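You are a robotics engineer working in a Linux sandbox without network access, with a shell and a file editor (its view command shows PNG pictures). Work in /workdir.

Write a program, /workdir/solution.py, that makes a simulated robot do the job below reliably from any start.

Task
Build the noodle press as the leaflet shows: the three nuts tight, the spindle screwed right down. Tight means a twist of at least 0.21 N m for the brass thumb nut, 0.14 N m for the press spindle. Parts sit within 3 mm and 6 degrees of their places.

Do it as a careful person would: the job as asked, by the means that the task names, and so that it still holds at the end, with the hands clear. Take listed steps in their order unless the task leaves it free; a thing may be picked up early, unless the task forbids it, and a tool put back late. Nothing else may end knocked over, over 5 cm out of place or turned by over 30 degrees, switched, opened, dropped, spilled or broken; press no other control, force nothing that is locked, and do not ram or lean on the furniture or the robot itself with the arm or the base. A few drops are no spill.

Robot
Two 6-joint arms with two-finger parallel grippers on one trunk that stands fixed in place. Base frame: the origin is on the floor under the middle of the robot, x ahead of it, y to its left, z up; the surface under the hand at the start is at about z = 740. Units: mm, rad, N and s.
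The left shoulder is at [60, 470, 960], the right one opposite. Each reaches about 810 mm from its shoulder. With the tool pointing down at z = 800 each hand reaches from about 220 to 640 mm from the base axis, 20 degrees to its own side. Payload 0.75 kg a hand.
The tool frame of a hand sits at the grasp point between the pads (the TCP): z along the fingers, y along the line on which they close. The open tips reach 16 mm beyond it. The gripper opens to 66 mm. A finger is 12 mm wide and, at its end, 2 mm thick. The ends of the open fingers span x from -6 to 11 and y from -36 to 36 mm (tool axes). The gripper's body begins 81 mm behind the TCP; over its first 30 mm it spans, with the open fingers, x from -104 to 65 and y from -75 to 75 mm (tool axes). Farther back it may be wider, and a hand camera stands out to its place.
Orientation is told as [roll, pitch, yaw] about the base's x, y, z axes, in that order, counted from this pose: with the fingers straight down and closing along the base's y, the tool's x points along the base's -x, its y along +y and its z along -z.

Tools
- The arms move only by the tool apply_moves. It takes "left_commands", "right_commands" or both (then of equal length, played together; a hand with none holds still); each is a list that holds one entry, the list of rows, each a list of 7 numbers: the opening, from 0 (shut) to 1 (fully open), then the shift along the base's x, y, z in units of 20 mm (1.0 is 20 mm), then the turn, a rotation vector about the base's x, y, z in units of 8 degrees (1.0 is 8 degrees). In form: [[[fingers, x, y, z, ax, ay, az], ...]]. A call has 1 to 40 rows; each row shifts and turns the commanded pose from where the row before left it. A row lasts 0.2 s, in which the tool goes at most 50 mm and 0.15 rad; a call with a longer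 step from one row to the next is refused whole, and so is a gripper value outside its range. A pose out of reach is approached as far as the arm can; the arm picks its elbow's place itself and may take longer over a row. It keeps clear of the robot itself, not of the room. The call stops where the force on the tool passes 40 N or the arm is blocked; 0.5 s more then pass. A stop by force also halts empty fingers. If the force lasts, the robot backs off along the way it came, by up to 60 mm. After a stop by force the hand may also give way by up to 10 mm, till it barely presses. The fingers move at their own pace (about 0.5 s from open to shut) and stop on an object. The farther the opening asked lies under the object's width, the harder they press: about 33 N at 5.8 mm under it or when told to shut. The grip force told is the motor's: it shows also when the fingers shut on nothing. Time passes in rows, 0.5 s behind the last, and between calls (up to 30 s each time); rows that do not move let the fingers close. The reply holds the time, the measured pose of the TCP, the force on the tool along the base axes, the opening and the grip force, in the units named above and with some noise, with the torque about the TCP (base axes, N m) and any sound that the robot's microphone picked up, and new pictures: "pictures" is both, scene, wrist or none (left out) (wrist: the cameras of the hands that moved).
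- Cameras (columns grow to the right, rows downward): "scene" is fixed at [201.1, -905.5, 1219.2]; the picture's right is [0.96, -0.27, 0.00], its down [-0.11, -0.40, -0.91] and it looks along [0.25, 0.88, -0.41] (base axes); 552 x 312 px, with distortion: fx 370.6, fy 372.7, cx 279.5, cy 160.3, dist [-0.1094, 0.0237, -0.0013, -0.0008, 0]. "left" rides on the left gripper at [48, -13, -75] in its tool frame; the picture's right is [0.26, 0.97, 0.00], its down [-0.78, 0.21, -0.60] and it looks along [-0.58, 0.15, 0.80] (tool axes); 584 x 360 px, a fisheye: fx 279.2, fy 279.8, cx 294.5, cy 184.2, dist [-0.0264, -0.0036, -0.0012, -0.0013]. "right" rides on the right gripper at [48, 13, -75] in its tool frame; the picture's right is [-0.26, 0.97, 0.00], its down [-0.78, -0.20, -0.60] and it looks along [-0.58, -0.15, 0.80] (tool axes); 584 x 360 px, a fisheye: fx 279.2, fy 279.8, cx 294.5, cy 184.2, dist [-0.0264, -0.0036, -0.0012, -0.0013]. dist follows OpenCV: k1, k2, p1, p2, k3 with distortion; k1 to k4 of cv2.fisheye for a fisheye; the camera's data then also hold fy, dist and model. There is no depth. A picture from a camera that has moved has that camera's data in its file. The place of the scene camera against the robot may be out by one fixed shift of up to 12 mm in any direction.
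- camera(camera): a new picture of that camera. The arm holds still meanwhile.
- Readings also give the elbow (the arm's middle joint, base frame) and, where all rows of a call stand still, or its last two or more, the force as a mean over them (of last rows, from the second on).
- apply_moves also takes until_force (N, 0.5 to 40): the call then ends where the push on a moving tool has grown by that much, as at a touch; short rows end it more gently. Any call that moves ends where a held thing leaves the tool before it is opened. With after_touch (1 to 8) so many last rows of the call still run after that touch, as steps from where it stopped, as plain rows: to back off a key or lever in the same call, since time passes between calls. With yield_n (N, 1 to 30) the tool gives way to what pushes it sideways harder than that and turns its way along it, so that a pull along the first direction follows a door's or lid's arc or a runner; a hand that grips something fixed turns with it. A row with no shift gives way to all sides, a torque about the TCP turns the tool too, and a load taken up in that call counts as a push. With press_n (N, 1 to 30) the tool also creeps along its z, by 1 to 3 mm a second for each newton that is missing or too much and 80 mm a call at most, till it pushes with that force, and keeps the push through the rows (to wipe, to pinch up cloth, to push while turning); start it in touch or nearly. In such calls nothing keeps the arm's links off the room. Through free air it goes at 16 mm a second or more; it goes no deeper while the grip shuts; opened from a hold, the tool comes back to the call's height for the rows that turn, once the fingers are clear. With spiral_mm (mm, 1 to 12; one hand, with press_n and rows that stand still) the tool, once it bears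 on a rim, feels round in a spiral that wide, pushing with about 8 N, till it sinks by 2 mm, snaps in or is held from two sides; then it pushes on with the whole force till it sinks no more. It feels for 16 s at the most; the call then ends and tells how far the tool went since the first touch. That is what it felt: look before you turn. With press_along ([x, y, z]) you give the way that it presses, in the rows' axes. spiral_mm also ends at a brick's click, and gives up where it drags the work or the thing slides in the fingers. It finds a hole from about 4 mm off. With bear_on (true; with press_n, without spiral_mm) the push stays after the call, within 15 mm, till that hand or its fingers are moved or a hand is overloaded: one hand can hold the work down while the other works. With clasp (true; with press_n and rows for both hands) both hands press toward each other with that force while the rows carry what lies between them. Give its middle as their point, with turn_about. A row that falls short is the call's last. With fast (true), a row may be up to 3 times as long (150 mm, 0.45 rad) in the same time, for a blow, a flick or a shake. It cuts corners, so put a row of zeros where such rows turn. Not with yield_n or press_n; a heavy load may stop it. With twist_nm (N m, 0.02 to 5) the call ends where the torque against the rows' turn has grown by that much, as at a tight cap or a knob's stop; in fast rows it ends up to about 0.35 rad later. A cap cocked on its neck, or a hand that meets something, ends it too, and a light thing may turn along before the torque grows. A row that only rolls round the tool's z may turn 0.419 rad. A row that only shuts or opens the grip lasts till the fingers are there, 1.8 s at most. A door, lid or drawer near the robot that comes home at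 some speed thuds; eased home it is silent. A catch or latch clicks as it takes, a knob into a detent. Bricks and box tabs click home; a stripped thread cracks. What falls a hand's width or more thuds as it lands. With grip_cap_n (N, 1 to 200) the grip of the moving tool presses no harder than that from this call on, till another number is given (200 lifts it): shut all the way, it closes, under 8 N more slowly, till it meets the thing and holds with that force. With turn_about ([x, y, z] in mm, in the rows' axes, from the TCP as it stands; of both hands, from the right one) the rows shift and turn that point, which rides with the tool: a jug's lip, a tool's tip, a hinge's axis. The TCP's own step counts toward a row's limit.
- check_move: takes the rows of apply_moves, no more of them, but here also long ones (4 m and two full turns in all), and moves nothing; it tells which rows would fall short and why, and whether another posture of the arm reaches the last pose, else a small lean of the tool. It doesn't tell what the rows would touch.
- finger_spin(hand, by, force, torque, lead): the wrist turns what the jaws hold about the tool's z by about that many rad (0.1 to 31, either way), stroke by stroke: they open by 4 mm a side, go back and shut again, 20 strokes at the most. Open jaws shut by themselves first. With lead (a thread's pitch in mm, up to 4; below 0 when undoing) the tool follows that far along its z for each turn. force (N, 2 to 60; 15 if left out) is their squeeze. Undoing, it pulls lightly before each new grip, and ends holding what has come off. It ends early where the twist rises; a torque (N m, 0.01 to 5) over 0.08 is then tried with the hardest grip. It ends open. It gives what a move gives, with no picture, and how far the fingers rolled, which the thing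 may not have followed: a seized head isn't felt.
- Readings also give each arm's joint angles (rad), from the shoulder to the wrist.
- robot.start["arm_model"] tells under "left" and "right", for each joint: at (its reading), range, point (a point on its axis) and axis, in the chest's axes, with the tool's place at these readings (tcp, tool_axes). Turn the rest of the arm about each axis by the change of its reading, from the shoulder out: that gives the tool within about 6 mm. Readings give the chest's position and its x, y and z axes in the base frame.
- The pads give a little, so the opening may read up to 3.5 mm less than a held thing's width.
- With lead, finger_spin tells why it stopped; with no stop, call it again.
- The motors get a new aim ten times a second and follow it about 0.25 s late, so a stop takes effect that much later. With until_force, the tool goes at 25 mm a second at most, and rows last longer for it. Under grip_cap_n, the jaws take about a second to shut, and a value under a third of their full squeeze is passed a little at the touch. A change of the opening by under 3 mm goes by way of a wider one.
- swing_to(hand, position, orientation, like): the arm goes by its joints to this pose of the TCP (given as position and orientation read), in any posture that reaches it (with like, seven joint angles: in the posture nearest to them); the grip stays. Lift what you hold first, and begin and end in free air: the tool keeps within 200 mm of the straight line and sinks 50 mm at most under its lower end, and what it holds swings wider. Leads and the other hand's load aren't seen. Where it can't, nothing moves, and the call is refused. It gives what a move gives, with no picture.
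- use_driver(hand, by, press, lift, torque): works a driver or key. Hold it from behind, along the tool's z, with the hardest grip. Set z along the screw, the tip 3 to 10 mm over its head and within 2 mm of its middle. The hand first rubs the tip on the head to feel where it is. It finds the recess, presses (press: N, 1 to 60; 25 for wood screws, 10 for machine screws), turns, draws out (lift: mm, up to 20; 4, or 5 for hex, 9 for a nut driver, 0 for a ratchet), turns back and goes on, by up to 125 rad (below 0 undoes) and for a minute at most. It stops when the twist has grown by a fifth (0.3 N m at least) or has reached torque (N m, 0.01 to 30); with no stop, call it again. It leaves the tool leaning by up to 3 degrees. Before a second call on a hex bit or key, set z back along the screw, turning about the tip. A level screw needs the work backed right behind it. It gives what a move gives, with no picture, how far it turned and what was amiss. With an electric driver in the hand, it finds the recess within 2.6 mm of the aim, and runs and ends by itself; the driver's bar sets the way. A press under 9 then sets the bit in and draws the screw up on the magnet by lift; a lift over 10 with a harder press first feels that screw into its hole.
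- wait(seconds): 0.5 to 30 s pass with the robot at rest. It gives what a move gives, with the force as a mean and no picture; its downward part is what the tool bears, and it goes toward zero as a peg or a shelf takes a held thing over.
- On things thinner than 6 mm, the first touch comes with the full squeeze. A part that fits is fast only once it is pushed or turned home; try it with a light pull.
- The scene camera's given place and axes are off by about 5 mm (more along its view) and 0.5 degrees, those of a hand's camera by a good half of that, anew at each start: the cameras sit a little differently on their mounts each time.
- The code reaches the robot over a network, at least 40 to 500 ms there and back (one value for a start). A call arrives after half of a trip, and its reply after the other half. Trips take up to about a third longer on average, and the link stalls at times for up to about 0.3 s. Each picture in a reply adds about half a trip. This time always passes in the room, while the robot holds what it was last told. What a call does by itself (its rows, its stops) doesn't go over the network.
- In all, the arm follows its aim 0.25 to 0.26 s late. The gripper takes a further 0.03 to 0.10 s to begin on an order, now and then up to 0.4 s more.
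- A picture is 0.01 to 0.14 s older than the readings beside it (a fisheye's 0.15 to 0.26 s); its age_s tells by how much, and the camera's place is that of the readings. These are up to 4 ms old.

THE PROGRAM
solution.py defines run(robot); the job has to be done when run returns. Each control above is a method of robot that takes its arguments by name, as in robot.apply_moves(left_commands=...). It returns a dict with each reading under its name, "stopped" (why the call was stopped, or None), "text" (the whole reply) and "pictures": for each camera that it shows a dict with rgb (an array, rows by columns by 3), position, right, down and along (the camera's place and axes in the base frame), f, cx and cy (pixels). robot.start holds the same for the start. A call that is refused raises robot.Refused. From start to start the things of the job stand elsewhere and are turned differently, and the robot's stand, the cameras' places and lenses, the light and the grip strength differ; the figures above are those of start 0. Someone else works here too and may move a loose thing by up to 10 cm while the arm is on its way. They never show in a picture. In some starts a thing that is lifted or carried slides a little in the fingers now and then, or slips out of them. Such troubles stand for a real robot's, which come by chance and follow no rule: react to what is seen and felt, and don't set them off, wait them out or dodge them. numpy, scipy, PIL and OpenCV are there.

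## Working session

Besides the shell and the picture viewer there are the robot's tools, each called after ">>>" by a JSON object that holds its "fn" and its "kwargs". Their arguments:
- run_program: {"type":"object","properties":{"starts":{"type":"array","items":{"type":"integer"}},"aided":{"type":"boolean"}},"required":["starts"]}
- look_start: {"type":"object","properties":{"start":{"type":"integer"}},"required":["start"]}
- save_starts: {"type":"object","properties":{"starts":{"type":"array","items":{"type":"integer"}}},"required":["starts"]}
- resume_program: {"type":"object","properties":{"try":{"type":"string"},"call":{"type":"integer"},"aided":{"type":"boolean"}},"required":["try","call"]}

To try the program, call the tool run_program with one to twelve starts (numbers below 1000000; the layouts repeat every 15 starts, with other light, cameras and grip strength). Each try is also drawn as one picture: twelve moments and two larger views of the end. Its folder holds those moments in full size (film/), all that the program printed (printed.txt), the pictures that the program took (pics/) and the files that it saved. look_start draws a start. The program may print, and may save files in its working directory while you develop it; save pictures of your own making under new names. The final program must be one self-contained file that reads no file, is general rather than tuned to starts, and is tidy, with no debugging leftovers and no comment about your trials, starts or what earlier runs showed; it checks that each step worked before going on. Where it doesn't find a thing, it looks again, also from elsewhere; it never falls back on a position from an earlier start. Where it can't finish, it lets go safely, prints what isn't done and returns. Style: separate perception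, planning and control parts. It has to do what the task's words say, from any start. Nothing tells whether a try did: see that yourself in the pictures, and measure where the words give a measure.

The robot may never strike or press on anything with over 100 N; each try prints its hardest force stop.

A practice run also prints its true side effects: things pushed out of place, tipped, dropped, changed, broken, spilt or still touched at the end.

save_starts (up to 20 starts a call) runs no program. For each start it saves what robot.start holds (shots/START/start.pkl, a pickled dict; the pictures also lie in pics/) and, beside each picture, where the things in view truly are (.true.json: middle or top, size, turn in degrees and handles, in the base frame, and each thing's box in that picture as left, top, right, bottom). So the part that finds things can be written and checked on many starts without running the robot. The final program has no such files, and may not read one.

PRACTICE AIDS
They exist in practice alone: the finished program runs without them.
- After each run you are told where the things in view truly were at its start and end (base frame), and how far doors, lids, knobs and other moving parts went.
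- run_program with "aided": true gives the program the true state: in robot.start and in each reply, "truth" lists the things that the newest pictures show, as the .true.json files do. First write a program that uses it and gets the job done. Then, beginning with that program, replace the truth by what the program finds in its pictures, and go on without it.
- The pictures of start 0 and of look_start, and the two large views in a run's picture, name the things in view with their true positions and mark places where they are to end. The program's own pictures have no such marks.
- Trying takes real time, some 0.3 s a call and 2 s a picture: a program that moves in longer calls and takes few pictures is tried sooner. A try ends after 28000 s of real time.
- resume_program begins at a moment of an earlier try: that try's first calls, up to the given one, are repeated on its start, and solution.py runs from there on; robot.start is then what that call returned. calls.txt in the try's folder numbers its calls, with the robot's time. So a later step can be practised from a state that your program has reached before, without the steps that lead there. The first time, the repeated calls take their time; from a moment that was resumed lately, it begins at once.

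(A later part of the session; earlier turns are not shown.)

```bash
cd /workdir; wc -l src/*; cat src/00_head.py src/10_geometry.py src/20_models.py
```

```text
    19 src/00_head.py
   217 src/10_geometry.py
   203 src/20_models.py
   224 src/30_view.py
    24 src/31_sweep.py
   141 src/32_ground.py
   173 src/34_parts.py
   169 src/36_scene.py
   469 src/40_planning.py
    87 src/42_drag.py
   220 src/50_control.py
   478 src/60_job.py
  2424 total
"""Builds the noodle press: perception, planning and control, then the job itself."""

import collections
import functools
import itertools
import math

import cv2
import numpy as np
from scipy.spatial import ConvexHull, cKDTree
from scipy.spatial.transform import Rotation

cv2.setNumThreads(1)


class Setback(Exception):
    """A step did not work out; the job looks again and tries anew."""


# ======================================================================================
# Geometry: poses are 4 x 4 matrices, twists are (rotation vector, shift); mm and rad
# ======================================================================================

X, Y, Z = np.eye(3)
TURN = 2 * np.pi


def unit(v):
    v = np.asarray(v, float)
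    return v / (np.linalg.norm(v, axis=-1, keepdims=True) + 1e-12)


def length(v):
    return np.linalg.norm(v, axis=-1)


def heading(v):
    return math.atan2(v[1], v[0])


def wrapped(angle, period=TURN):
    return (angle + period / 2) % period - period / 2


def rot_x(a):
    c, s = math.cos(a), math.sin(a)
    return np.array([[1, 0, 0], [0, c, -s], [0, s, c]])


def rot_y(a):
    c, s = math.cos(a), math.sin(a)
    return np.array([[c, 0, s], [0, 1, 0], [-s, 0, c]])


def rot_z(a):
    c, s = math.cos(a), math.sin(a)
    return np.array([[c, -s, 0], [s, c, 0], [0, 0, 1]])


def rotation(vector):
    return cv2.Rodrigues(np.array(vector, float))[0]


def rotation_vector(R):
    return Rotation.from_matrix(R).as_rotvec()


def swing(a, b):
    """The shortest rotation that takes direction a to direction b."""
    axis = np.cross(a, b)
    angle = math.atan2(length(axis), np.dot(a, b))
    return rotation(angle * unit(axis if length(axis) > 1e-9 else np.cross(a, [0.6, 0.8, 0.1])))


def pose(R=np.eye(3), p=(0, 0, 0)):
    T = np.eye(4)
    T[:3, :3], T[:3, 3] = R, p
    return T


def inverse(T):
    return pose(T[:3, :3].T, -T[:3, 3] @ T[:3, :3])


def carried(T, points):
    return points @ T[:3, :3].T + T[:3, 3]


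def shifted(T, shift):
    return pose(T[:3, :3], T[:3, 3] + shift)


def nudged(T, twist):
    """T turned about its own origin and shifted, both along the outer axes."""
    return pose(rotation(twist[:3]) @ T[:3, :3], T[:3, 3] + twist[3:])


def twist_between(A, B):
    """The twist for which nudged(A, twist) is B."""
    return np.r_[rotation_vector(B[:3, :3] @ A[:3, :3].T), B[:3, 3] - A[:3, 3]]


def tilt_of(T):
    return math.acos(min(1.0, max(-1.0, T[2, 2])))


def circle(count, phase=0.5):
    a = (np.arange(count) + phase) * TURN / count
    return np.stack([np.cos(a), np.sin(a), 0 * a], 1)


def grid(*axes):
    return np.stack(np.meshgrid(*axes, indexing="ij"), -1).reshape(-1, len(axes)).astype(float)


def span(reach, step):
    """Steps to either side of zero."""
    count = int(reach / step + 1e-6)
    return np.arange(-count, count + 1) * step


# ======================================================================================
# The robot: arm kinematics and the shape of a hand
# ======================================================================================

HANDS = ("left", "right")
SIDE = {"left": 1, "right": -1}
SHOULDER = {hand: np.array([60.0, 470.0 * SIDE[hand], 960.0]) for hand in HANDS}
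UPPER_ARM, ELBOW_BEND = math.hypot(300, 60), math.atan2(60, 300)
FOREARM, HAND_LENGTH = 300.0, 199.7
JOINT_RANGE = np.array([[-3.04, -1.8, 0.26, -3.04, -1.82, -3.04], [3.04, 1.215, 3.09, 3.04, 2.19, 3.04]])
WORKING_RANGE = np.array([[-2.0, -1.6, 0.56, -2.8, 0.28, -2.8], [2.0, 1.18, 2.9, 2.8, 2.0, 2.8]])
ROLL_LIMIT = 2.9
TOOL_DOWN = np.diag([-1.0, 1.0, -1.0])
FULL_OPENING = 66.0


def forward(hand, q):
    """Elbow, wrist and tool pose at the joint angles q."""
    s = -SIDE[hand]
    waist = rot_z(s * q[0])
    elbow = SHOULDER[hand] + waist @ rot_y(q[1] + ELBOW_BEND)[:, 2] * UPPER_ARM
    fore = waist @ rot_y(q[1] + q[2])
    wrist = elbow + fore[:, 2] * FOREARM
    R = fore @ rot_z(s * q[3]) @ rot_y(q[4]) @ rot_z(s * q[5])
    return elbow, wrist, pose(R, wrist + R[:, 2] * HAND_LENGTH)


def backward(hand, T):
    """Joint angles for a tool pose with the elbow up, or None if it lies out of reach."""
    s = -SIDE[hand]
    w = T[:3, 3] - T[:3, 2] * HAND_LENGTH - SHOULDER[hand]
    d = math.sqrt(w @ w)
    if not 50 < d < UPPER_ARM + FOREARM - 0.01:
        return None
    q0, slope = heading(w), math.atan2(math.hypot(w[0], w[1]), w[2])
    q1 = slope - math.acos((UPPER_ARM ** 2 + d * d - FOREARM ** 2) / (2 * UPPER_ARM * d)) - ELBOW_BEND
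    q2 = slope + math.acos((FOREARM ** 2 + d * d - UPPER_ARM ** 2) / (2 * FOREARM * d)) - q1
    M = (rot_z(q0) @ rot_y(q1 + q2)).T @ T[:3, :3]
    return np.array([s * q0, q1, q2, s * heading(M[:, 2]), tilt_of(M), s * math.atan2(M[2, 1], -M[2, 0])])


def within(limits, q):
    return q is not None and bool(((limits[0] <= q) & (q <= limits[1])).all())


def outward(hand, p, lean=0.0, roll=0.0):
    """Tool pose at p with the fingers leaning away from the shoulder."""
    return pose(rot_z(heading(p - SHOULDER[hand])) @ rot_y(np.pi - lean) @ rot_z(roll), p)


def pose_reading(reply, hand):
    R = Rotation.from_euler("xyz", reply[hand + "_orientation"]).as_matrix() @ TOOL_DOWN
    return pose(R, reply[hand + "_position"])


def joint_reading(reply, hand):
    """The coarsely read joint angles, sharpened by the finer reading of the tool's pose."""
    q, weight = np.delete(np.array(reply[hand + "_joint angles"], float), 2), np.repeat([1 / 0.001, 1 / 0.2], 3)
    here = forward(hand, q)[2]
    J = np.stack([twist_between(here, forward(hand, q + d)[2]) for d in np.eye(6) * 1e-4], 1) * weight[:, None] / 1e-4
    return q + np.linalg.solve(J.T @ J + np.eye(6) / 0.003 ** 2, J.T @ (twist_between(here, pose_reading(reply, hand)) * weight))


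def camera_pose(picture):
    u, _, vt = np.linalg.svd(np.array([picture["right"], picture["down"], picture["along"]], float).T)
    return pose(u @ vt, picture["position"])


class Calibration:
    """What lies between an arm's readings and the true places of its tool and camera.

    The values are six joint offsets, a shift of the shoulder and a twist of the camera on its mount.
    """

    def __init__(self, hand, start):
        self.hand, self.picture = hand, start["pictures"][hand]
        self.values, self.expected = np.zeros(15), np.zeros(15)
        self.spread = np.r_[np.radians([1.2, 0.4, 0.4, 3, 2.2, 3]), 7, 5, 4, np.radians([0.3] * 3), 2.5, 2.5, 2.5]
        self.told_mount = inverse(pose_reading(start, hand)) @ camera_pose(self.picture)

    def tool(self, q, values=None):
        values = self.values if values is None else values
        return shifted(forward(self.hand, q + values[:6])[2], values[6:9])

    def joints(self, T):
        """The readings at which the tool truly has that pose, or None if it lies out of reach."""
        q = backward(self.hand, shifted(T, -self.values[6:9]))
        return q - self.values[:6] if within(JOINT_RANGE + self.values[:6], q) else None

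    def mount(self, values=None):
        return nudged(self.told_mount, (self.values if values is None else values)[9:])

    def camera_slopes(self, q):
        """How the camera's pose changes with each of the values."""
        here = self.tool(q) @ self.mount()
        moved = [self.values + step for step in np.diag(self.spread * 0.01)]
        return np.stack([twist_between(here, self.tool(q, v) @ self.mount(v)) for v in moved], 1) / (self.spread * 0.01)


FINGER_TIP, PAD_MIDDLE = 16.0, 3.0
FINGER_CORNERS = {"toe": (8.33, 0.43, 16.38), "heel": (-1.37, -0.1, 14.44), "back": (-27.66, 7.23, -58), "knee": (19.83, 27.61, -43)}
FINGER_EDGES = [("toe", "heel", 0.25, 0.75, 3), ("heel", "back", 0.04, 0.75, 24), ("toe", "knee", 0.06, 0.6, 20)]
FINGER_PIECES = [
    np.array([*FINGER_CORNERS.values(), (19.8, 5.5, -43), (-26, 30, -58), (23, 5.5, -58), (23, 30, -58)]),
    np.array([(19 + 8.5 * c, t, -49 + 8.5 * s) for c, s, _ in circle(8) for t in (5.5, 29)]),
    grid([-30, 23], [8, 35], [-85, -58]),
]
HAND_PIECES = [grid(*sides) for sides in (
    ([-38, 28], [-80, 80], [-105, -73]), ([35, 62], [-24, 24], [-98, -74]), ([-118, -75], [-26, 26], [-145, -98]),
    ([-75, -40], [-15, 15], [-140, -118]), ([-40, 20], [-35, 35], [-170, -100]), ([-45, 45], [-45, 45], [-245, -170]))]


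def on_fingers(points, width):
    """Points given as (x, distance from the pad, z) on either finger, in the tool's frame."""
    return [(points + [0, width / 2, 0]) * [1, side, 1] for side in (1, -1)]


# ======================================================================================
# The things of the job: their shapes, and where they are
# ======================================================================================

TABLE_Z, BOARD_Z = 740.0, 750.0
INSET, OUTSET = 0.2, 0.05
OUTWARDS = np.vstack([circle(12) + 2 * Z, circle(12) - 2 * Z])


def cone_span(start, way, radii, z, near, far):
    """The stretch of each ray, within near and far, that lies inside a cone about the z axis."""
    flare = (radii[1] - radii[0]) / (z[1] - z[0])
    radius, growth = radii[0] + flare * (start[:, 2] - z[0]), flare * way[:, 2]
    a = way[:, 0] ** 2 + way[:, 1] ** 2 - growth ** 2 + 1e-12
    b = start[:, 0] * way[:, 0] + start[:, 1] * way[:, 1] - radius * growth
    square = b * b - a * (start[:, 0] ** 2 + start[:, 1] ** 2 - radius ** 2)
    root = np.sqrt(np.maximum(square, 0))
    first, second = (-b - root) / a, (-b + root) / a
    enter = np.where((a > 0) | (growth > 0), first, -np.inf)
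    leave = np.where((a > 0) | (growth <= 0), second, np.inf)
    return np.maximum(enter, near), np.where(square < 0, -np.inf, np.minimum(leave, far))


def steps_between(a, b, spacing, least=1):
    count = max(least, int(round(float(length(np.atleast_1d(np.subtract(b, a)))) / spacing)))
    return a + np.multiply.outer((np.arange(count) + 0.5) / count, np.subtract(b, a))


def ring(radius, z, spacing):
    return circle(max(8, int(TURN * radius / spacing))) * radius + [0, 0, z]


class Tube:
    """A cylinder or cone about its own z axis, with a bore that ends at `floor`."""

    def __init__(self, radius, z, bore=0.0, floor=None, at=np.eye(4), ends=(0, 1)):
        self.radii, self.bores, self.z = np.ones(2) * radius, np.ones(2) * bore, z
        self.bore_z = (z[0] if floor is None else floor, z[1])
        self.at, self.back, self.ends = at, inverse(at), ends
        self.middle = carried(at, Z * np.mean(z))

    def edges(self, eye, spacing):
        eye = carried(self.back, eye)
        rims = [(r[i], z[i]) for r, z in ((self.radii, self.z), (self.bores, self.bore_z)) for i in self.ends if r[i]]
        points = [ring(r, z, spacing) for r, z in rims]
        tangents = [p[:, [1, 0, 2]] * [-1 / r, 1 / r, 0] for p, (r, _) in zip(points, rims)]
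        height = self.z[1] - self.z[0]
        cosine = (self.radii[0] + (self.radii[1] - self.radii[0]) / height * (eye[2] - self.z[0])) / (length(eye[:2]) + 1e-9)
        if abs(cosine) < 1:
            along = max(spacing, spacing * length(eye) / (length(eye[:2]) + 1e-9))
            for side in (1, -1) if height > along / 2 else ():
                angle = heading(eye) + side * math.acos(cosine)
                low, high = (np.array([r * math.cos(angle), r * math.sin(angle), z]) for r, z in zip(self.radii, self.z))
                points.append(steps_between(low, high, along))
                tangents.append(np.tile(unit(high - low), (len(points[-1]), 1)))
        return carried(self.at, np.vstack(points + [np.zeros((0, 3))])), np.vstack(tangents + [np.zeros((0, 3))]) @ self.at[:3, :3].T

    def hides(self, points, eye):
        start = carried(self.back, points)
        way = carried(self.back, eye) - start
        low, high = ((z - start[:, 2]) / (way[:, 2] + 1e-12) for z in (self.z[0] - OUTSET, self.z[1] + OUTSET))
        near, far = np.maximum(np.minimum(low, high), 0), np.minimum(np.maximum(low, high), 1)
        near, far = cone_span(start, way, self.radii - INSET, self.z, near, far)
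        if not self.bores[1]:
            return far > near
        enter, leave = cone_span(start, way, self.bores + INSET, self.bore_z, near, far)
        lowest = start[:, 2] + np.minimum(near * way[:, 2], far * way[:, 2])
        floored = lowest < self.bore_z[0] - INSET if self.bore_z[0] > self.z[0] else False
        return (far > near) & ((enter > near) | (leave < far) | floored)

    def skin(self, spacing):
        walls = [(self.radii, self.z)] + [(self.bores, self.bore_z)] * int(self.bores[1] > 10)
        rings = [rz for r, z in walls for rz in np.linspace((r[0], z[0]), (r[1], z[1]), 2 + int((z[1] - z[0]) / spacing))]
        faces = [(self.bores[0] * (self.bore_z[0] == self.z[0]), self.radii[0], self.z[0] - 0.1), (self.bores[1], self.radii[1], self.z[1] + 0.1)]
        rings += [(r, z) for inner, outer, z in faces for r in steps_between(inner, outer, spacing)]
        return carried(self.at, np.vstack([ring(r, z, spacing) for r, z in rings]))


class Block:
    """A box; its edges count only along the given axes."""

    def __init__(self, low, high, at=np.eye(4), axes=(0,)):
        self.low, self.high = np.array(low, float), np.array(high, float)
        self.at, self.back, self.axes = at, inverse(at), axes
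        self.middle = carried(at, (self.low + self.high) / 2)

    def edges(self, eye, spacing):
        corners = grid(*zip(self.low, self.high))
        lines = [(c, axis) for axis in self.axes for c in corners if c[axis] == self.low[axis]]
        points = [steps_between(c, c + np.eye(3)[axis] * (self.high - self.low), spacing) for c, axis in lines]
        tangents = [np.tile(self.at[:3, axis], (len(p), 1)) for p, (_, axis) in zip(points, lines)]
        return carried(self.at, np.vstack(points)), np.vstack(tangents)

    def hides(self, points, eye):
        start = carried(self.back, points)
        way = carried(self.back, eye) - start + 1e-12
        margin = np.array([INSET, INSET, -OUTSET])
        a, b = (self.low + margin - start) / way, (self.high - margin - start) / way
        return np.minimum(np.maximum(a, b).min(1), 1) > np.maximum(np.minimum(a, b).max(1), 0)

    def skin(self, spacing):
        low, high = self.low - 0.1 * Z, self.high + 0.1 * Z
        points = grid(*(np.linspace(a, b, 2 + int((b - a) / spacing)) for a, b in zip(low, high)))
        return carried(self.at, points[((points == low) | (points == high)).any(1)])


class Kind:
    """A sort of thing: its solids about the middle of its underside, and its symmetry.

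    `spokes` tells how often it repeats about its axis (0: it is round), `either_way` that both ends are alike,
    and `rests` at which tilts (degrees) it can lie on a table.
    """

    def __init__(self, name, solids, colour, count=1, spokes=0, either_way=False, rests=(0,), grain=3.5):
        self.name, self.solids, self.colour, self.count, self.rests = name, solids, colour, count, rests
        self.spokes, self.either_way = spokes, either_way
        skins = [solid.skin(grain) for solid in solids]
        self.skin, self.pieces = np.vstack(skins), [skin[np.unique((skin @ OUTWARDS.T).argmax(0))] for skin in skins]
        self.hull = self.skin[ConvexHull(self.skin).vertices]
        self.height, self.radius = self.skin[:, 2].max() - 0.1, length(self.skin[:, :2]).max()
        self.middle = Z * self.height / 2
        self.reach = length(self.skin - self.middle).max()

    def edges(self, eye, angle):
        """Points on the edges, about that angle apart as seen from the eye, and their tangents."""
        points, tangents = zip(*(solid.edges(eye, angle * max(60.0, length(solid.middle - eye))) for solid in self.solids))
        return np.vstack(points), np.vstack(tangents)

    def hides(self, points, eye):
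        return np.any([solid.hides(points, eye) for solid in self.solids], 0)


ROD_CIRCLE, ROD_TOP, FOOT_RADIUS, FOOT_HEIGHT = 70.5, 149.4, 95.0, 13.0
SPOKES = [pose(rot_z(a)) for a in np.radians([90, 210, 330])]
RODS = [spoke @ pose(p=X * ROD_CIRCLE) for spoke in SPOKES]

FOOT = Kind("press foot", [Tube(FOOT_RADIUS, (0, FOOT_HEIGHT)), Tube(38.2, (FOOT_HEIGHT + 0.1, 15), 35.7, ends=(1,))]
            + [Tube(4, (FOOT_HEIGHT + 0.1, 95), at=rod, ends=(0,)) for rod in RODS]
            + [Tube(4, (95, 147.3), at=rod, ends=()) for rod in RODS]
            + [Tube(3.25, (147.4, ROD_TOP), at=rod, ends=(1,)) for rod in RODS], "any", spokes=3, grain=5)
DISH = Kind("catch dish", [Tube((33.5, 44.4), (0, 23), (32.5, 41.9), floor=2.4)], "any", rests=(0, 180))
LONG_SLEEVE = Kind("long steel sleeve", [Tube(9.05, (0, 60), 4.6)], "any", 3, either_way=True, rests=(0, 90))
HOLDER = Kind("red cup holder", [Tube(39.2, (0, 8), 29.7)] + [Tube(13, (0, 8), 4.7, at=rod) for rod in RODS]
              + [Block((36, -8.8, 0), (63, 8.8, 8), spoke) for spoke in SPOKES], "red", spokes=3, either_way=True)
CUP = Kind("brass cup", [Tube(27.7, (0, 50), 25.4, floor=3), Tube(33.3, (28, 32), 27.65)], "brass", rests=(0, 79, 107, 180))
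PISTON = Kind("piston", [Tube(24.55, (0, 12)), Tube(8, (12.1, 62))], "any", rests=(0, 108))
SHORT_SLEEVE = Kind("short black sleeve", [Tube(9.25, (0, 45), 4.6)], "dark", 3, either_way=True, rests=(0, 90))
BRIDGE = Kind("blue bridge", [Tube(15.15, (0, 24), 6.3)] + [Tube(13.1, (0, 9), 4.5, at=rod) for rod in RODS]
              + [Block((11, -8.9, 0), (63, 8.9, 9), spoke) for spoke in SPOKES], "blue", spokes=3, rests=(0, 180))
NUT = Kind("brass thumb nut", [Tube(14.5, (4, 15), 4.15), Tube(9, (0, 3.9), 4.15, ends=(0,))], "brass", 3, rests=(0, 90, 180))
SPINDLE = Kind("press spindle", [Tube(4.8, (0, 15), ends=(0,)), Tube(5.8, (15, 28), ends=()), Tube(10.9, (28, 63)), Tube(10.1, (63.1, 64), ends=(1,)),
                                 Tube(6.5, (-50, 50), at=pose(rot_x(np.pi / 2), Z * 53.6))], "any", spokes=2, rests=(0, 86))
PARTS = [DISH, LONG_SLEEVE, HOLDER, CUP, PISTON, SHORT_SLEEVE, BRIDGE, NUT, SPINDLE]
SLEEVES = [LONG_SLEEVE, SHORT_SLEEVE]
SNUG_PARTS = [*SLEEVES, HOLDER, BRIDGE]

BOARD_HALF = np.array([165.0, 140.0])
BOARD = Kind("parts board", [Block((*-BOARD_HALF, 0), (*BOARD_HALF, BOARD_Z - TABLE_Z), axes=(0, 1))], "wood", spokes=2, grain=30)
PEGS = Kind("pegs", [Tube(3, (10, 22), at=pose(p=p)) for p in grid([-55, -120], [-20, 40, 100], [0])], "wood")
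STAND = Kind("spindle stand", [Tube(12, (10, 32), 5.5, at=pose(p=(85, 95, 0)))], "wood")
LEAFLET = Kind("leaflet", [Block((0, -210, -1), (297, 210, 0), pose(rot_y(-1.085)), axes=(0, 1))], "paper", grain=12)
LEAFLET.pieces = [np.vstack([LEAFLET.skin[::7], grid([0, 140], np.linspace(-210, 210, 9), [0])])]
ROBOT_STAND = Kind("robot's stand", [Block((120, -560, 790), (165, 560, 840))]
                   + [Tube(90, (840, 930), at=pose(p=SHOULDER[hand] * [1, 1, 0])) for hand in HANDS], "dark", grain=15)

FLAT = np.array([1e-4, 1e-4, 0.05, 2.0, 2.0, 0.05])


class Thing:
    """One thing, with its pose. Riders are the parts that have been mounted on it."""

    def __init__(self, kind, T, spread=FLAT):
        self.kind, self.T, self.riders = kind, T, []
        self.expect(spread)

    def expect(self, spread, frame=None):
        """Takes the pose as right within the spread, a twist about the frame's origin in the frame's axes."""
        frame = pose(p=self.T[:3, 3]) if frame is None else frame
        lever = np.block([[np.eye(3), np.zeros((3, 3))], [np.cross(np.eye(3), frame[:3, 3] - self.T[:3, 3]).T, np.eye(3)]])
        self.expected, self.firmness = self.T, np.kron(np.eye(2), frame[:3, :3].T) @ lever / np.array(spread)[:, None]

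    def move_to(self, T):
        for rider in self.riders:
            rider.T = T @ inverse(self.T) @ rider.T
        self.T = T

    @property
    def group(self):
        return [self] + self.riders

    @property
    def middle(self):
        return carried(self.T, self.kind.middle)

    @property
    def skin(self):
        return carried(self.T, self.kind.skin)

    def hides(self, points, eye):
        back = inverse(self.T)
        return self.kind.hides(carried(back, points), carried(back, eye))
```

```bash
cd /workdir; cat src/30_view.py src/31_sweep.py src/32_ground.py
```

```text
# ======================================================================================
# Perception: pictures, and fitting shapes to their edges
# ======================================================================================

def sampled(image, pixels, border=cv2.BORDER_CONSTANT):
    """The image's values at an array of (column, row) pairs."""
    flat = np.asarray(pixels, np.float32).reshape(-1, 2)
    padded = np.resize(flat, (len(flat) // 1024 + 1, 1024, 2)) if len(flat) > 1024 else np.resize(flat, (1, len(flat) + 1, 2))
    values = cv2.remap(image, padded, None, cv2.INTER_LINEAR, borderMode=border)
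    return values.reshape(-1, *image.shape[2:])[:len(flat)].reshape(np.shape(pixels)[:-1] + image.shape[2:])


def blurred(image, sigma):
    return cv2.GaussianBlur(image, (0, 0), sigma)


def ramp(values, zero, one):
    return np.clip((values - zero) / (one - zero), 0, 1)


class View:
    """A picture from a hand's camera. Its twist is the part of its pose that the calibration does not explain."""

    SPREAD = np.array([0.003, 0.003, 0.003, 0.9, 0.9, 0.9])

    def __init__(self, picture, calibration, q, width):
        self.rgb = np.asarray(picture["rgb"])
        self.focus, self.centre = np.array([picture["f"], picture["fy"]]), np.array([picture["cx"], picture["cy"]])
        self.distortion = np.array(picture["dist"])
        self.calibration, self.q, self.width = calibration, q, width
        self.twist = np.zeros(6)
        self.place()

    def place(self):
        self.pose = nudged(self.calibration.tool(self.q) @ self.calibration.mount(), self.twist)
        self.eye = self.pose[:3, 3]

    @property
    def tool(self):
        return self.pose @ inverse(self.calibration.mount())

    def project(self, points, camera=None):
        camera = self.pose if camera is None else camera
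        local = (points - camera[:3, 3]) @ camera[:3, :3]
        radius = np.hypot(local[..., 0], local[..., 1]) + 1e-9
        angle = np.arctan2(radius, local[..., 2])
        square, k = np.minimum(angle, 1.4) ** 2, self.distortion
        bent = angle * (1 + square * (k[0] + square * (k[1] + square * (k[2] + square * k[3]))))
        return local[..., :2] * (bent / radius)[..., None] * self.focus + self.centre

    def slopes(self, points, camera=None):
        """The points' pixels, and how these move per mm along each axis."""
        pixels = self.project(points + np.vstack([np.zeros(3), np.eye(3) * 0.01])[:, None], camera)
        return pixels[0], np.moveaxis(pixels[1:] - pixels[0], 0, -1) / 0.01

    def clear(self):
        """255 where the picture shows the room, 0 on the fingers and beyond the lens's circle."""
        rows, columns = self.rgb.shape[:2]
        mask = np.zeros((rows, columns), np.uint8)
        cv2.circle(mask, (columns // 2, rows // 2), int(0.485 * columns), 255, -1)
        for piece in FINGER_PIECES:
            for corners in on_fingers(piece, self.width):
                points = np.linspace(corners[:, None], corners[None], 7).reshape(-1, 3)
                cv2.fillConvexPoly(mask, cv2.convexHull(self.project(points, self.calibration.mount()).astype(np.int32)), 0)
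        return cv2.erode(mask, np.ones((5, 5), np.uint8), borderValue=0)

    def shows(self, pixels):
        return sampled(self.clear, pixels) == 255

    def white(self):
        """The brightness of well-lit ground."""
        return max(40.0, float(np.percentile(self.rgb[..., 1][self.clear > 0], 80)))

    def smooth(self):
        return blurred(self.rgb.astype(np.float32), 0.6)

    def grain(self):
        """The edges in the picture: their direction as a doubled angle, at a length that saturates with contrast."""
        image = blurred(np.sqrt(self.rgb.astype(np.float32) / self.white + 0.04), 0.9)
        gx, gy = (cv2.Sobel(image, -1, *order) / 8 for order in ((1, 0), (0, 1)))
        xx, yy, xy = (gx * gx).sum(2), (gy * gy).sum(2), (gx * gy).sum(2)
        field = np.stack([xx - yy, 2 * xy], -1) / (xx + yy + 0.022 ** 2)[..., None]
        return field * (self.clear > 0)[..., None]

    def unhidden(self, points, blockers):
        """Which of the points are in the picture, with none of the blockers before them."""
        seen = self.shows(self.project(points))
        rays = unit(points - self.eye)
        for blocker in blockers:
            offset = blocker.middle - self.eye
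            near = seen & (offset @ offset - (rays @ offset) ** 2 < blocker.kind.reach ** 2)
            if near.any():
                seen[near] = ~blocker.hides(points[near], self.eye)
        return seen

    def edges(self, thing, blockers=(), spacing=5.0):
        """Points on the edges of a thing and its snug riders that the picture should show, with their tangents."""
        points, tangents = [], []
        for part in [thing] + [rider for rider in thing.riders if rider.kind in SNUG_PARTS]:
            p, t = part.kind.edges(carried(inverse(part.T), self.eye), spacing / self.focus[0] * (2.5 if part.kind is BOARD else 1))
            points.append(carried(part.T, p))
            tangents.append(t @ part.T[:3, :3].T)
        points, tangents = np.vstack(points), np.vstack(tangents)
        seen = self.unhidden(points, {*thing.group, *blockers})
        return points[seen], tangents[seen]


def edge_normals(slopes, tangents):
    along = unit(np.einsum("nij,nj->ni", slopes, tangents))
    return np.stack([-along[:, 1], along[:, 0]], 1)


def profiles(image, pixels, normals, offsets):
    """The image across each edge point, averaged a little along the edge."""
    line = pixels[:, None] + normals[:, None] * offsets[:, None]
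    along = (normals[:, ::-1] * [1, -1])[:, None]
    return sampled(image, np.stack([line - 1.2 * along, line, line + 1.2 * along]), cv2.BORDER_REPLICATE).mean(0)


def nearest_edges(image, pixels, normals, sigma, faint):
    """How far along its normal each point lies from the likeliest edge near it, and how clear that edge is."""
    offsets = span(max(2, 2.5 * sigma) + 1, 0.5)
    values = profiles(image, pixels, normals, offsets)
    slope = length(values[:, 2:] - values[:, :-2])
    before, here, after = slope[:, :-2], slope[:, 1:-1], slope[:, 2:]
    merit = ((here >= after) & (here > before)) * here / (here + 4 * faint) * np.exp(-0.5 * (offsets[2:-2] / sigma) ** 2)
    best = np.arange(len(pixels)), merit.argmax(1)
    fraction = (before[best] - after[best]) / np.minimum(before[best] - 2 * here[best] + after[best], -1e-6)
    clarity = (merit[best] > 0) * here[best] ** 2 / (here[best] ** 2 + (2 * faint) ** 2)
    return offsets[2:-2][best[1]] + np.clip(fraction / 4, -0.5, 0.5), clarity


def edge_gaps(view, thing, pixels, normals, sigma):
    return nearest_edges(view.smooth, pixels, normals, sigma, 0.02 * view.white)


def adjust(views, things, sigmas, blockers=(), cameras=True, calibrations=(), gaps=edge_gaps):
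    """Moves the things, and if wished the cameras and calibrations, till the edges in the views agree with them.

    Each sigma gives one round, in which edges are sought about that many pixels off. Returns the share of each
    thing's edge points that met an edge, and their number.
    """
    blocks, size = {}, 0
    for owner in [*things, *(views if cameras else ()), *calibrations]:
        blocks[owner] = np.arange(size, size + (15 if owner in calibrations else 6))
        size += len(blocks[owner])
    levers = {view: view.calibration.camera_slopes(view.q) for view in views if view.calibration in blocks}
    for count, sigma in enumerate(sigmas):
        if count % 3 == 0:
            edges = {(view, thing): (*view.edges(thing, blockers), inverse(thing.T)) for view in views for thing in things}
        H, b = np.zeros((size, size)), np.zeros(size)
        met = {thing: np.zeros(2) for thing in things}
        for (view, thing), (points, tangents, back) in edges.items():
            if len(points) < 4:
                continue
            moved = thing.T @ back
            points = carried(moved, points)
            pixels, slopes = view.slopes(points)
            normals = edge_normals(slopes, tangents @ moved[:3, :3].T)
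            gap, clarity = gaps(view, thing, pixels, normals, sigma)
            met[thing] += (clarity * np.exp(-0.5 * (gap / 1.2) ** 2)).sum(), len(points)
            weight = clarity / (1 + (gap / (0.6 * sigma)) ** 2) / (0.4 + 0.2 * sigma) ** 2
            pull = np.einsum("ni,nij->nj", normals, slopes)
            columns = {thing: np.hstack([np.cross(points - thing.T[:3, 3], pull), pull])}
            if cameras:
                columns[view] = -np.hstack([np.cross(points - view.eye, pull), pull])
            if view in levers:
                columns[view.calibration] = columns[view] @ levers[view]
            A, index = np.hstack(list(columns.values())), np.concatenate([blocks[owner] for owner in columns])
            H[np.ix_(index, index)] += A.T @ (A * weight[:, None])
            b[index] += A.T @ (weight * gap)
        for owner, index in blocks.items():
            if owner in things:
                firmness, off = owner.firmness, twist_between(owner.expected, owner.T)
            elif owner in calibrations:
                firmness, off = np.diag(1 / owner.spread), owner.values - owner.expected
            else:
                firmness, off = np.diag(1 / (View.SPREAD * max(1.0, sigma / 3))), owner.twist
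            H[np.ix_(index, index)] += firmness.T @ firmness
            b[index] -= firmness.T @ firmness @ off
        step = np.linalg.solve(H, b)
        for thing in things:
            thing.move_to(nudged(thing.T, step[blocks[thing]]))
        for calibration in calibrations:
            calibration.values = calibration.values + step[blocks[calibration]]
        for view in views if cameras else ():
            view.twist = view.twist + step[blocks[view]]
            view.place()
    return {thing: (hits / (total + 8), total) for thing, (hits, total) in met.items()}


def calibrate_mount(views):
    """Finds how a camera sits on its hand from the outline of the open fingers."""
    view, calibration = views[0], views[0].calibration
    brightest = blurred(np.sort([v.rgb for v in views], 0)[-2].astype(np.float32), 0.6)
    points, tangents = [], []
    for first, second, start, end, count in FINGER_EDGES:
        for a, b in on_fingers(np.array([FINGER_CORNERS[first], FINGER_CORNERS[second]]), view.width):
            points.append(a + np.linspace(start, end, count)[:, None] * (b - a))
            tangents.append(np.tile(unit(b - a), (count, 1)))
    points, tangents = np.vstack(points), np.vstack(tangents)
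    fits, firmness = [], calibration.spread[9:] ** -2
    for shift in [np.zeros(3), *grid(*[(-3.5, 3.5)] * 3)]:
        twist = np.r_[0, 0, 0, shift]
        for sigma in (10, 8, 6, 4, 3, 2, 1.5, 1, 1):
            mount = nudged(calibration.told_mount, twist)
            pixels, slopes = view.slopes(points, mount)
            normals = edge_normals(slopes, tangents)
            gap, clarity = nearest_edges(brightest, pixels, normals, sigma, 8.0)
            weight = clarity / (1 + (gap / sigma) ** 2) / 0.5 ** 2
            pull = np.einsum("ni,nij->nj", normals, slopes)
            A = -np.hstack([np.cross(points - mount[:3, 3], pull), pull])
            twist = twist + np.linalg.solve(A.T @ (A * weight[:, None]) + np.diag(firmness), A.T @ (weight * gap) - firmness * twist)
        fits.append((np.mean(clarity * np.exp(-gap ** 2)), twist))
    quality, twist = max(fits, key=lambda fit: fit[0])
    calibration.values[9:] = calibration.expected[9:] = twist
    calibration.spread[9:] = np.repeat([0.001, 0.15], 3)
    return quality


def sweep(views, thing, shifts, blockers=(), spacing=6.0):
    """How well the views' edges agree with the thing at each shift from its pose, from 0 to 1."""
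    total, count = np.zeros(len(shifts)), 20
    for view in views:
        points, tangents = view.edges(thing, blockers, spacing)
        if len(points) > 3:
            pixels, slopes = view.slopes(points)
            nx, ny = edge_normals(slopes, tangents).T
            field = sampled(view.grain, pixels + (shifts @ slopes.reshape(-1, 3).T).reshape(len(shifts), -1, 2))
            total += field.reshape(len(shifts), -1) @ np.stack([nx * nx - ny * ny, 2 * nx * ny], 1).ravel()
            count += len(points)
    return total / count


def move_to_best(views, thing, poses, shifts, blockers=(), spacing=6.0, doubt=0.0):
    """Moves the thing to whichever of the poses, each tried at all shifts, fits best; doubt is taken off the scores."""
    scores = []
    for T in poses:
        thing.move_to(T)
        scores.append(sweep(views, thing, shifts, blockers, spacing))
    which, shift = np.unravel_index(np.argmax(np.array(scores) - doubt), (len(poses), len(shifts)))
    thing.move_to(shifted(poses[which], shifts[shift]))


# ======================================================================================
# Perception: the foot and the boards, which also calibrate the arms
# ======================================================================================

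WORK_LOW, WORK_HIGH = np.array([170.0, -700.0]), np.array([760.0, 580.0])
DISC = Kind("foot's disc", FOOT.solids[:1], "iron", grain=30)
WOOD_HUE = (0.37, 0.03)


class Plan:
    """A grid over the table, on which the views can be laid over each other."""

    def __init__(self, cell, low=WORK_LOW, high=WORK_HIGH):
        axes = [np.arange(a, b, cell) for a, b in zip(low, high)]
        self.cell, self.xy = cell, grid(*axes).reshape(len(axes[0]), len(axes[1]), 2)

    def at(self, z):
        return np.dstack([self.xy, np.full(self.xy.shape[:2], z)])

    def mosaic(self, views, images, z):
        """The mean of one image for each view at height z; near views count more."""
        points, total, weights = self.at(z), 0.0, 0.0
        for view, image in zip(views, images):
            pixels = view.project(points)
            weight = view.shows(pixels) * np.minimum(1, 350 / length(points - view.eye)) ** 3
            total, weights = total + sampled(image, pixels) * weight, weights + weight
        return (total / (weights + 0.3)).astype(np.float32)

    def peak(self, values):
        return self.xy.reshape(-1, 2)[np.argmax(values)]


def hues(colours, view):
    """How warm, how greenish and how light each of a view's colours is."""
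    red, green, blue = np.moveaxis(colours / view.white + 0.03, -1, 0)
    return np.stack([np.log(red / blue), np.log(green / np.sqrt(red * blue)), np.maximum(red, np.maximum(green, blue))], -1)


def on_boards(boards, points, margin=0.0):
    """Which of the points lie over a board that is widened by the margin."""
    local = [carried(inverse(board.T), points)[..., :2] for board in boards]
    return np.any([(abs(p) < BOARD_HALF + margin).all(-1) for p in local], 0)


def balance(views, boards=()):
    """Notes in each view the hue that bare table has there; without boards, one rough hue for all the views."""
    points, found = Plan(10, (250, -640), (640, 520)).at(TABLE_Z + 5).reshape(-1, 3), []
    for view in views:
        pixels = view.project(points)
        values = hues(sampled(view.smooth, pixels), view)
        if boards:
            values[on_boards(boards, points), :2] -= WOOD_HUE
        found.append(values[view.shows(pixels) & (values[:, 2] > 0.65), :2])
    overall = np.percentile(np.vstack(found + [[(0.3, 0.06)]]), 50 if boards else 30, axis=0)
    for view, values in zip(views, found):
        view.table_hue = np.median(values, 0) if boards and len(values) > 40 else overall


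def likeness(colours, view, material):
    """How much each of a view's colours looks like a material, from 0 to 1."""
    warm, greenish, light = np.moveaxis(hues(colours, view) - [*view.table_hue, 0], -1, 0)
    tests = {
        "iron": lambda: ramp(light, 0.78, 0.48),
        "dark": lambda: ramp(light, 0.62, 0.38),
        "wood": lambda: ramp(warm, 0.08, 0.35) * ramp(light, 0.4, 0.55),
        "red": lambda: ramp(greenish, -0.09, -0.24),
        "blue": lambda: ramp(warm, -0.35, -0.6),
        "brass": lambda: np.maximum(ramp(greenish, 0.09, 0.22), ramp(colours[..., 1] / view.white, 1.1, 1.25)),
        "paper": lambda: ramp(warm, -0.04, -0.14) * ramp(light, 0.38, 0.62),
        "any": lambda: np.ones_like(light),
    }
    return tests[material]().astype(np.float32)


def outline_gaps(maps):
    """A measure for `adjust` that seeks the step into a region, which carries from far off."""

    def gaps(view, thing, pixels, normals, sigma):
        outwards = np.sign(((pixels - view.project(thing.middle)) * normals).sum(1))
        width = int(4 + sigma / 2)
        offsets = span(2.5 * sigma + width, 1.0)
        values = np.cumsum(profiles(maps[view, thing.kind], pixels, normals * outwards[:, None], offsets), 1)
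        shown = np.cumsum(~view.shows(pixels[:, None] + (normals * outwards[:, None])[:, None] * offsets[:, None]), 1)
        step = (2 * values[:, width:-width] - values[:, :-2 * width] - values[:, 2 * width:]) / width
        step *= shown[:, 2 * width:] == shown[:, :-2 * width]
        best = (step * np.exp(-0.5 * (offsets[width:-width] / (1.5 * sigma)) ** 2)).argmax(1)
        return (offsets[width:-width][best] + 0.5) * outwards, ramp(step[np.arange(len(best)), best], 0.15, 0.5) * 0.3

    return gaps


def find_ground(views):
    """Finds the foot and the two boards, and calibrates the arms on them."""
    calibrations = list({view.calibration: None for view in views})
    for calibration in calibrations:
        balance([view for view in views if view.calibration is calibration])
    maps = {(view, kind): likeness(view.smooth, view, kind.colour) for view in views for kind in (DISC, BOARD)}
    plan = Plan(5)
    dark, wood = (plan.mosaic(views, [maps[view, kind] for view in views], BOARD_Z) for kind in (DISC, BOARD))
    radius = length(grid(span(140, 5), span(140, 5))).reshape(57, 57)
    template = (radius < 80) / (radius < 80).sum() - (radius > 110) * (radius < 140) / ((radius > 110) * (radius < 140)).sum()
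    centre = plan.peak(cv2.filter2D(dark, -1, template) * (plan.xy[..., 0] > 280) * (abs(plan.xy[..., 1]) < 400))
    loose = np.array([1e-4, 1e-4, 0.15, 40, 40, 0.05])
    disc = Thing(DISC, pose(p=(*centre, TABLE_Z)), loose)
    cover = cv2.boxFilter(wood, -1, tuple((BOARD_HALF[::-1] * 2 / plan.cell).astype(int).tolist()), borderType=cv2.BORDER_CONSTANT)
    boards = [Thing(BOARD, pose(p=(*plan.peak(cover * (side * (plan.xy[..., 1] - centre[1]) > 150)), TABLE_Z)), loose) for side in (1, -1)]
    adjust(views, [disc, *boards], (20, 20, 16, 12, 10, 8, 6, 5, 4, 3, 2), calibrations=calibrations, gaps=outline_gaps(maps))
    poses = [disc.T @ pose(rot_z(a)) for a in np.radians(np.arange(0, 120, 2.0))]
    foot = Thing(FOOT, disc.T)
    move_to_best(views, foot, poses, grid(span(1.5, 1.5), span(1.5, 1.5), [0]), spacing=14)
    foot.expect(loose)
    adjust(views, [foot, *boards], (3, 2, 1.5, 1.2, 1, 1), calibrations=calibrations)
    balance(views, boards)
    return foot, boards


def find_table_edge(views):
    """The x at which the table begins."""
    plan = Plan(3, (110, -500), (340, 450))
    light = np.median(plan.mosaic(views, [ramp(hues(view.smooth, view)[..., 2], 0.4, 0.7) for view in views], TABLE_Z), 1)
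    return plan.xy[np.max(np.flatnonzero(light < 0.5 * light[-10:].mean()), initial=0), 0, 0]


def find_leaflet(views, boards):
    """Finds the leaflet, which leans back behind the gap between the boards."""
    maps = {(view, LEAFLET): likeness(view.smooth, view, LEAFLET.colour) for view in views}
    between = np.mean([board.middle for board in boards], 0)
    plan = Plan(5, (between[0] + 120, between[1] - 300), (between[0] + 420, between[1] + 300))
    paper = plan.mosaic(views, [maps[view, LEAFLET] for view in views], BOARD_Z)
    step = np.outer(np.sign(span(30, 5)), np.ones(81))
    base = plan.peak(cv2.filter2D(paper, -1, step, borderType=cv2.BORDER_REPLICATE) * (abs(plan.xy[..., 1] - between[1]) < 100))
    fits = {}
    for start in [base, *(between[:2] + [ahead, 0] for ahead in (200, 240, 280))]:
        leaflet = Thing(LEAFLET, pose(p=(*start, TABLE_Z)), [1e-4, 1e-4, 0.15, 30, 30, 0.05])
        adjust(views, [leaflet], (16, 12, 10, 8, 6, 4, 3, 2), cameras=False, gaps=outline_gaps(maps))
        fits[leaflet] = adjust(views, [leaflet], (3, 2, 1.5), cameras=False)[leaflet][0]
        if fits[leaflet] > 0.5:
            break
    return max(fits, key=fits.get)
```

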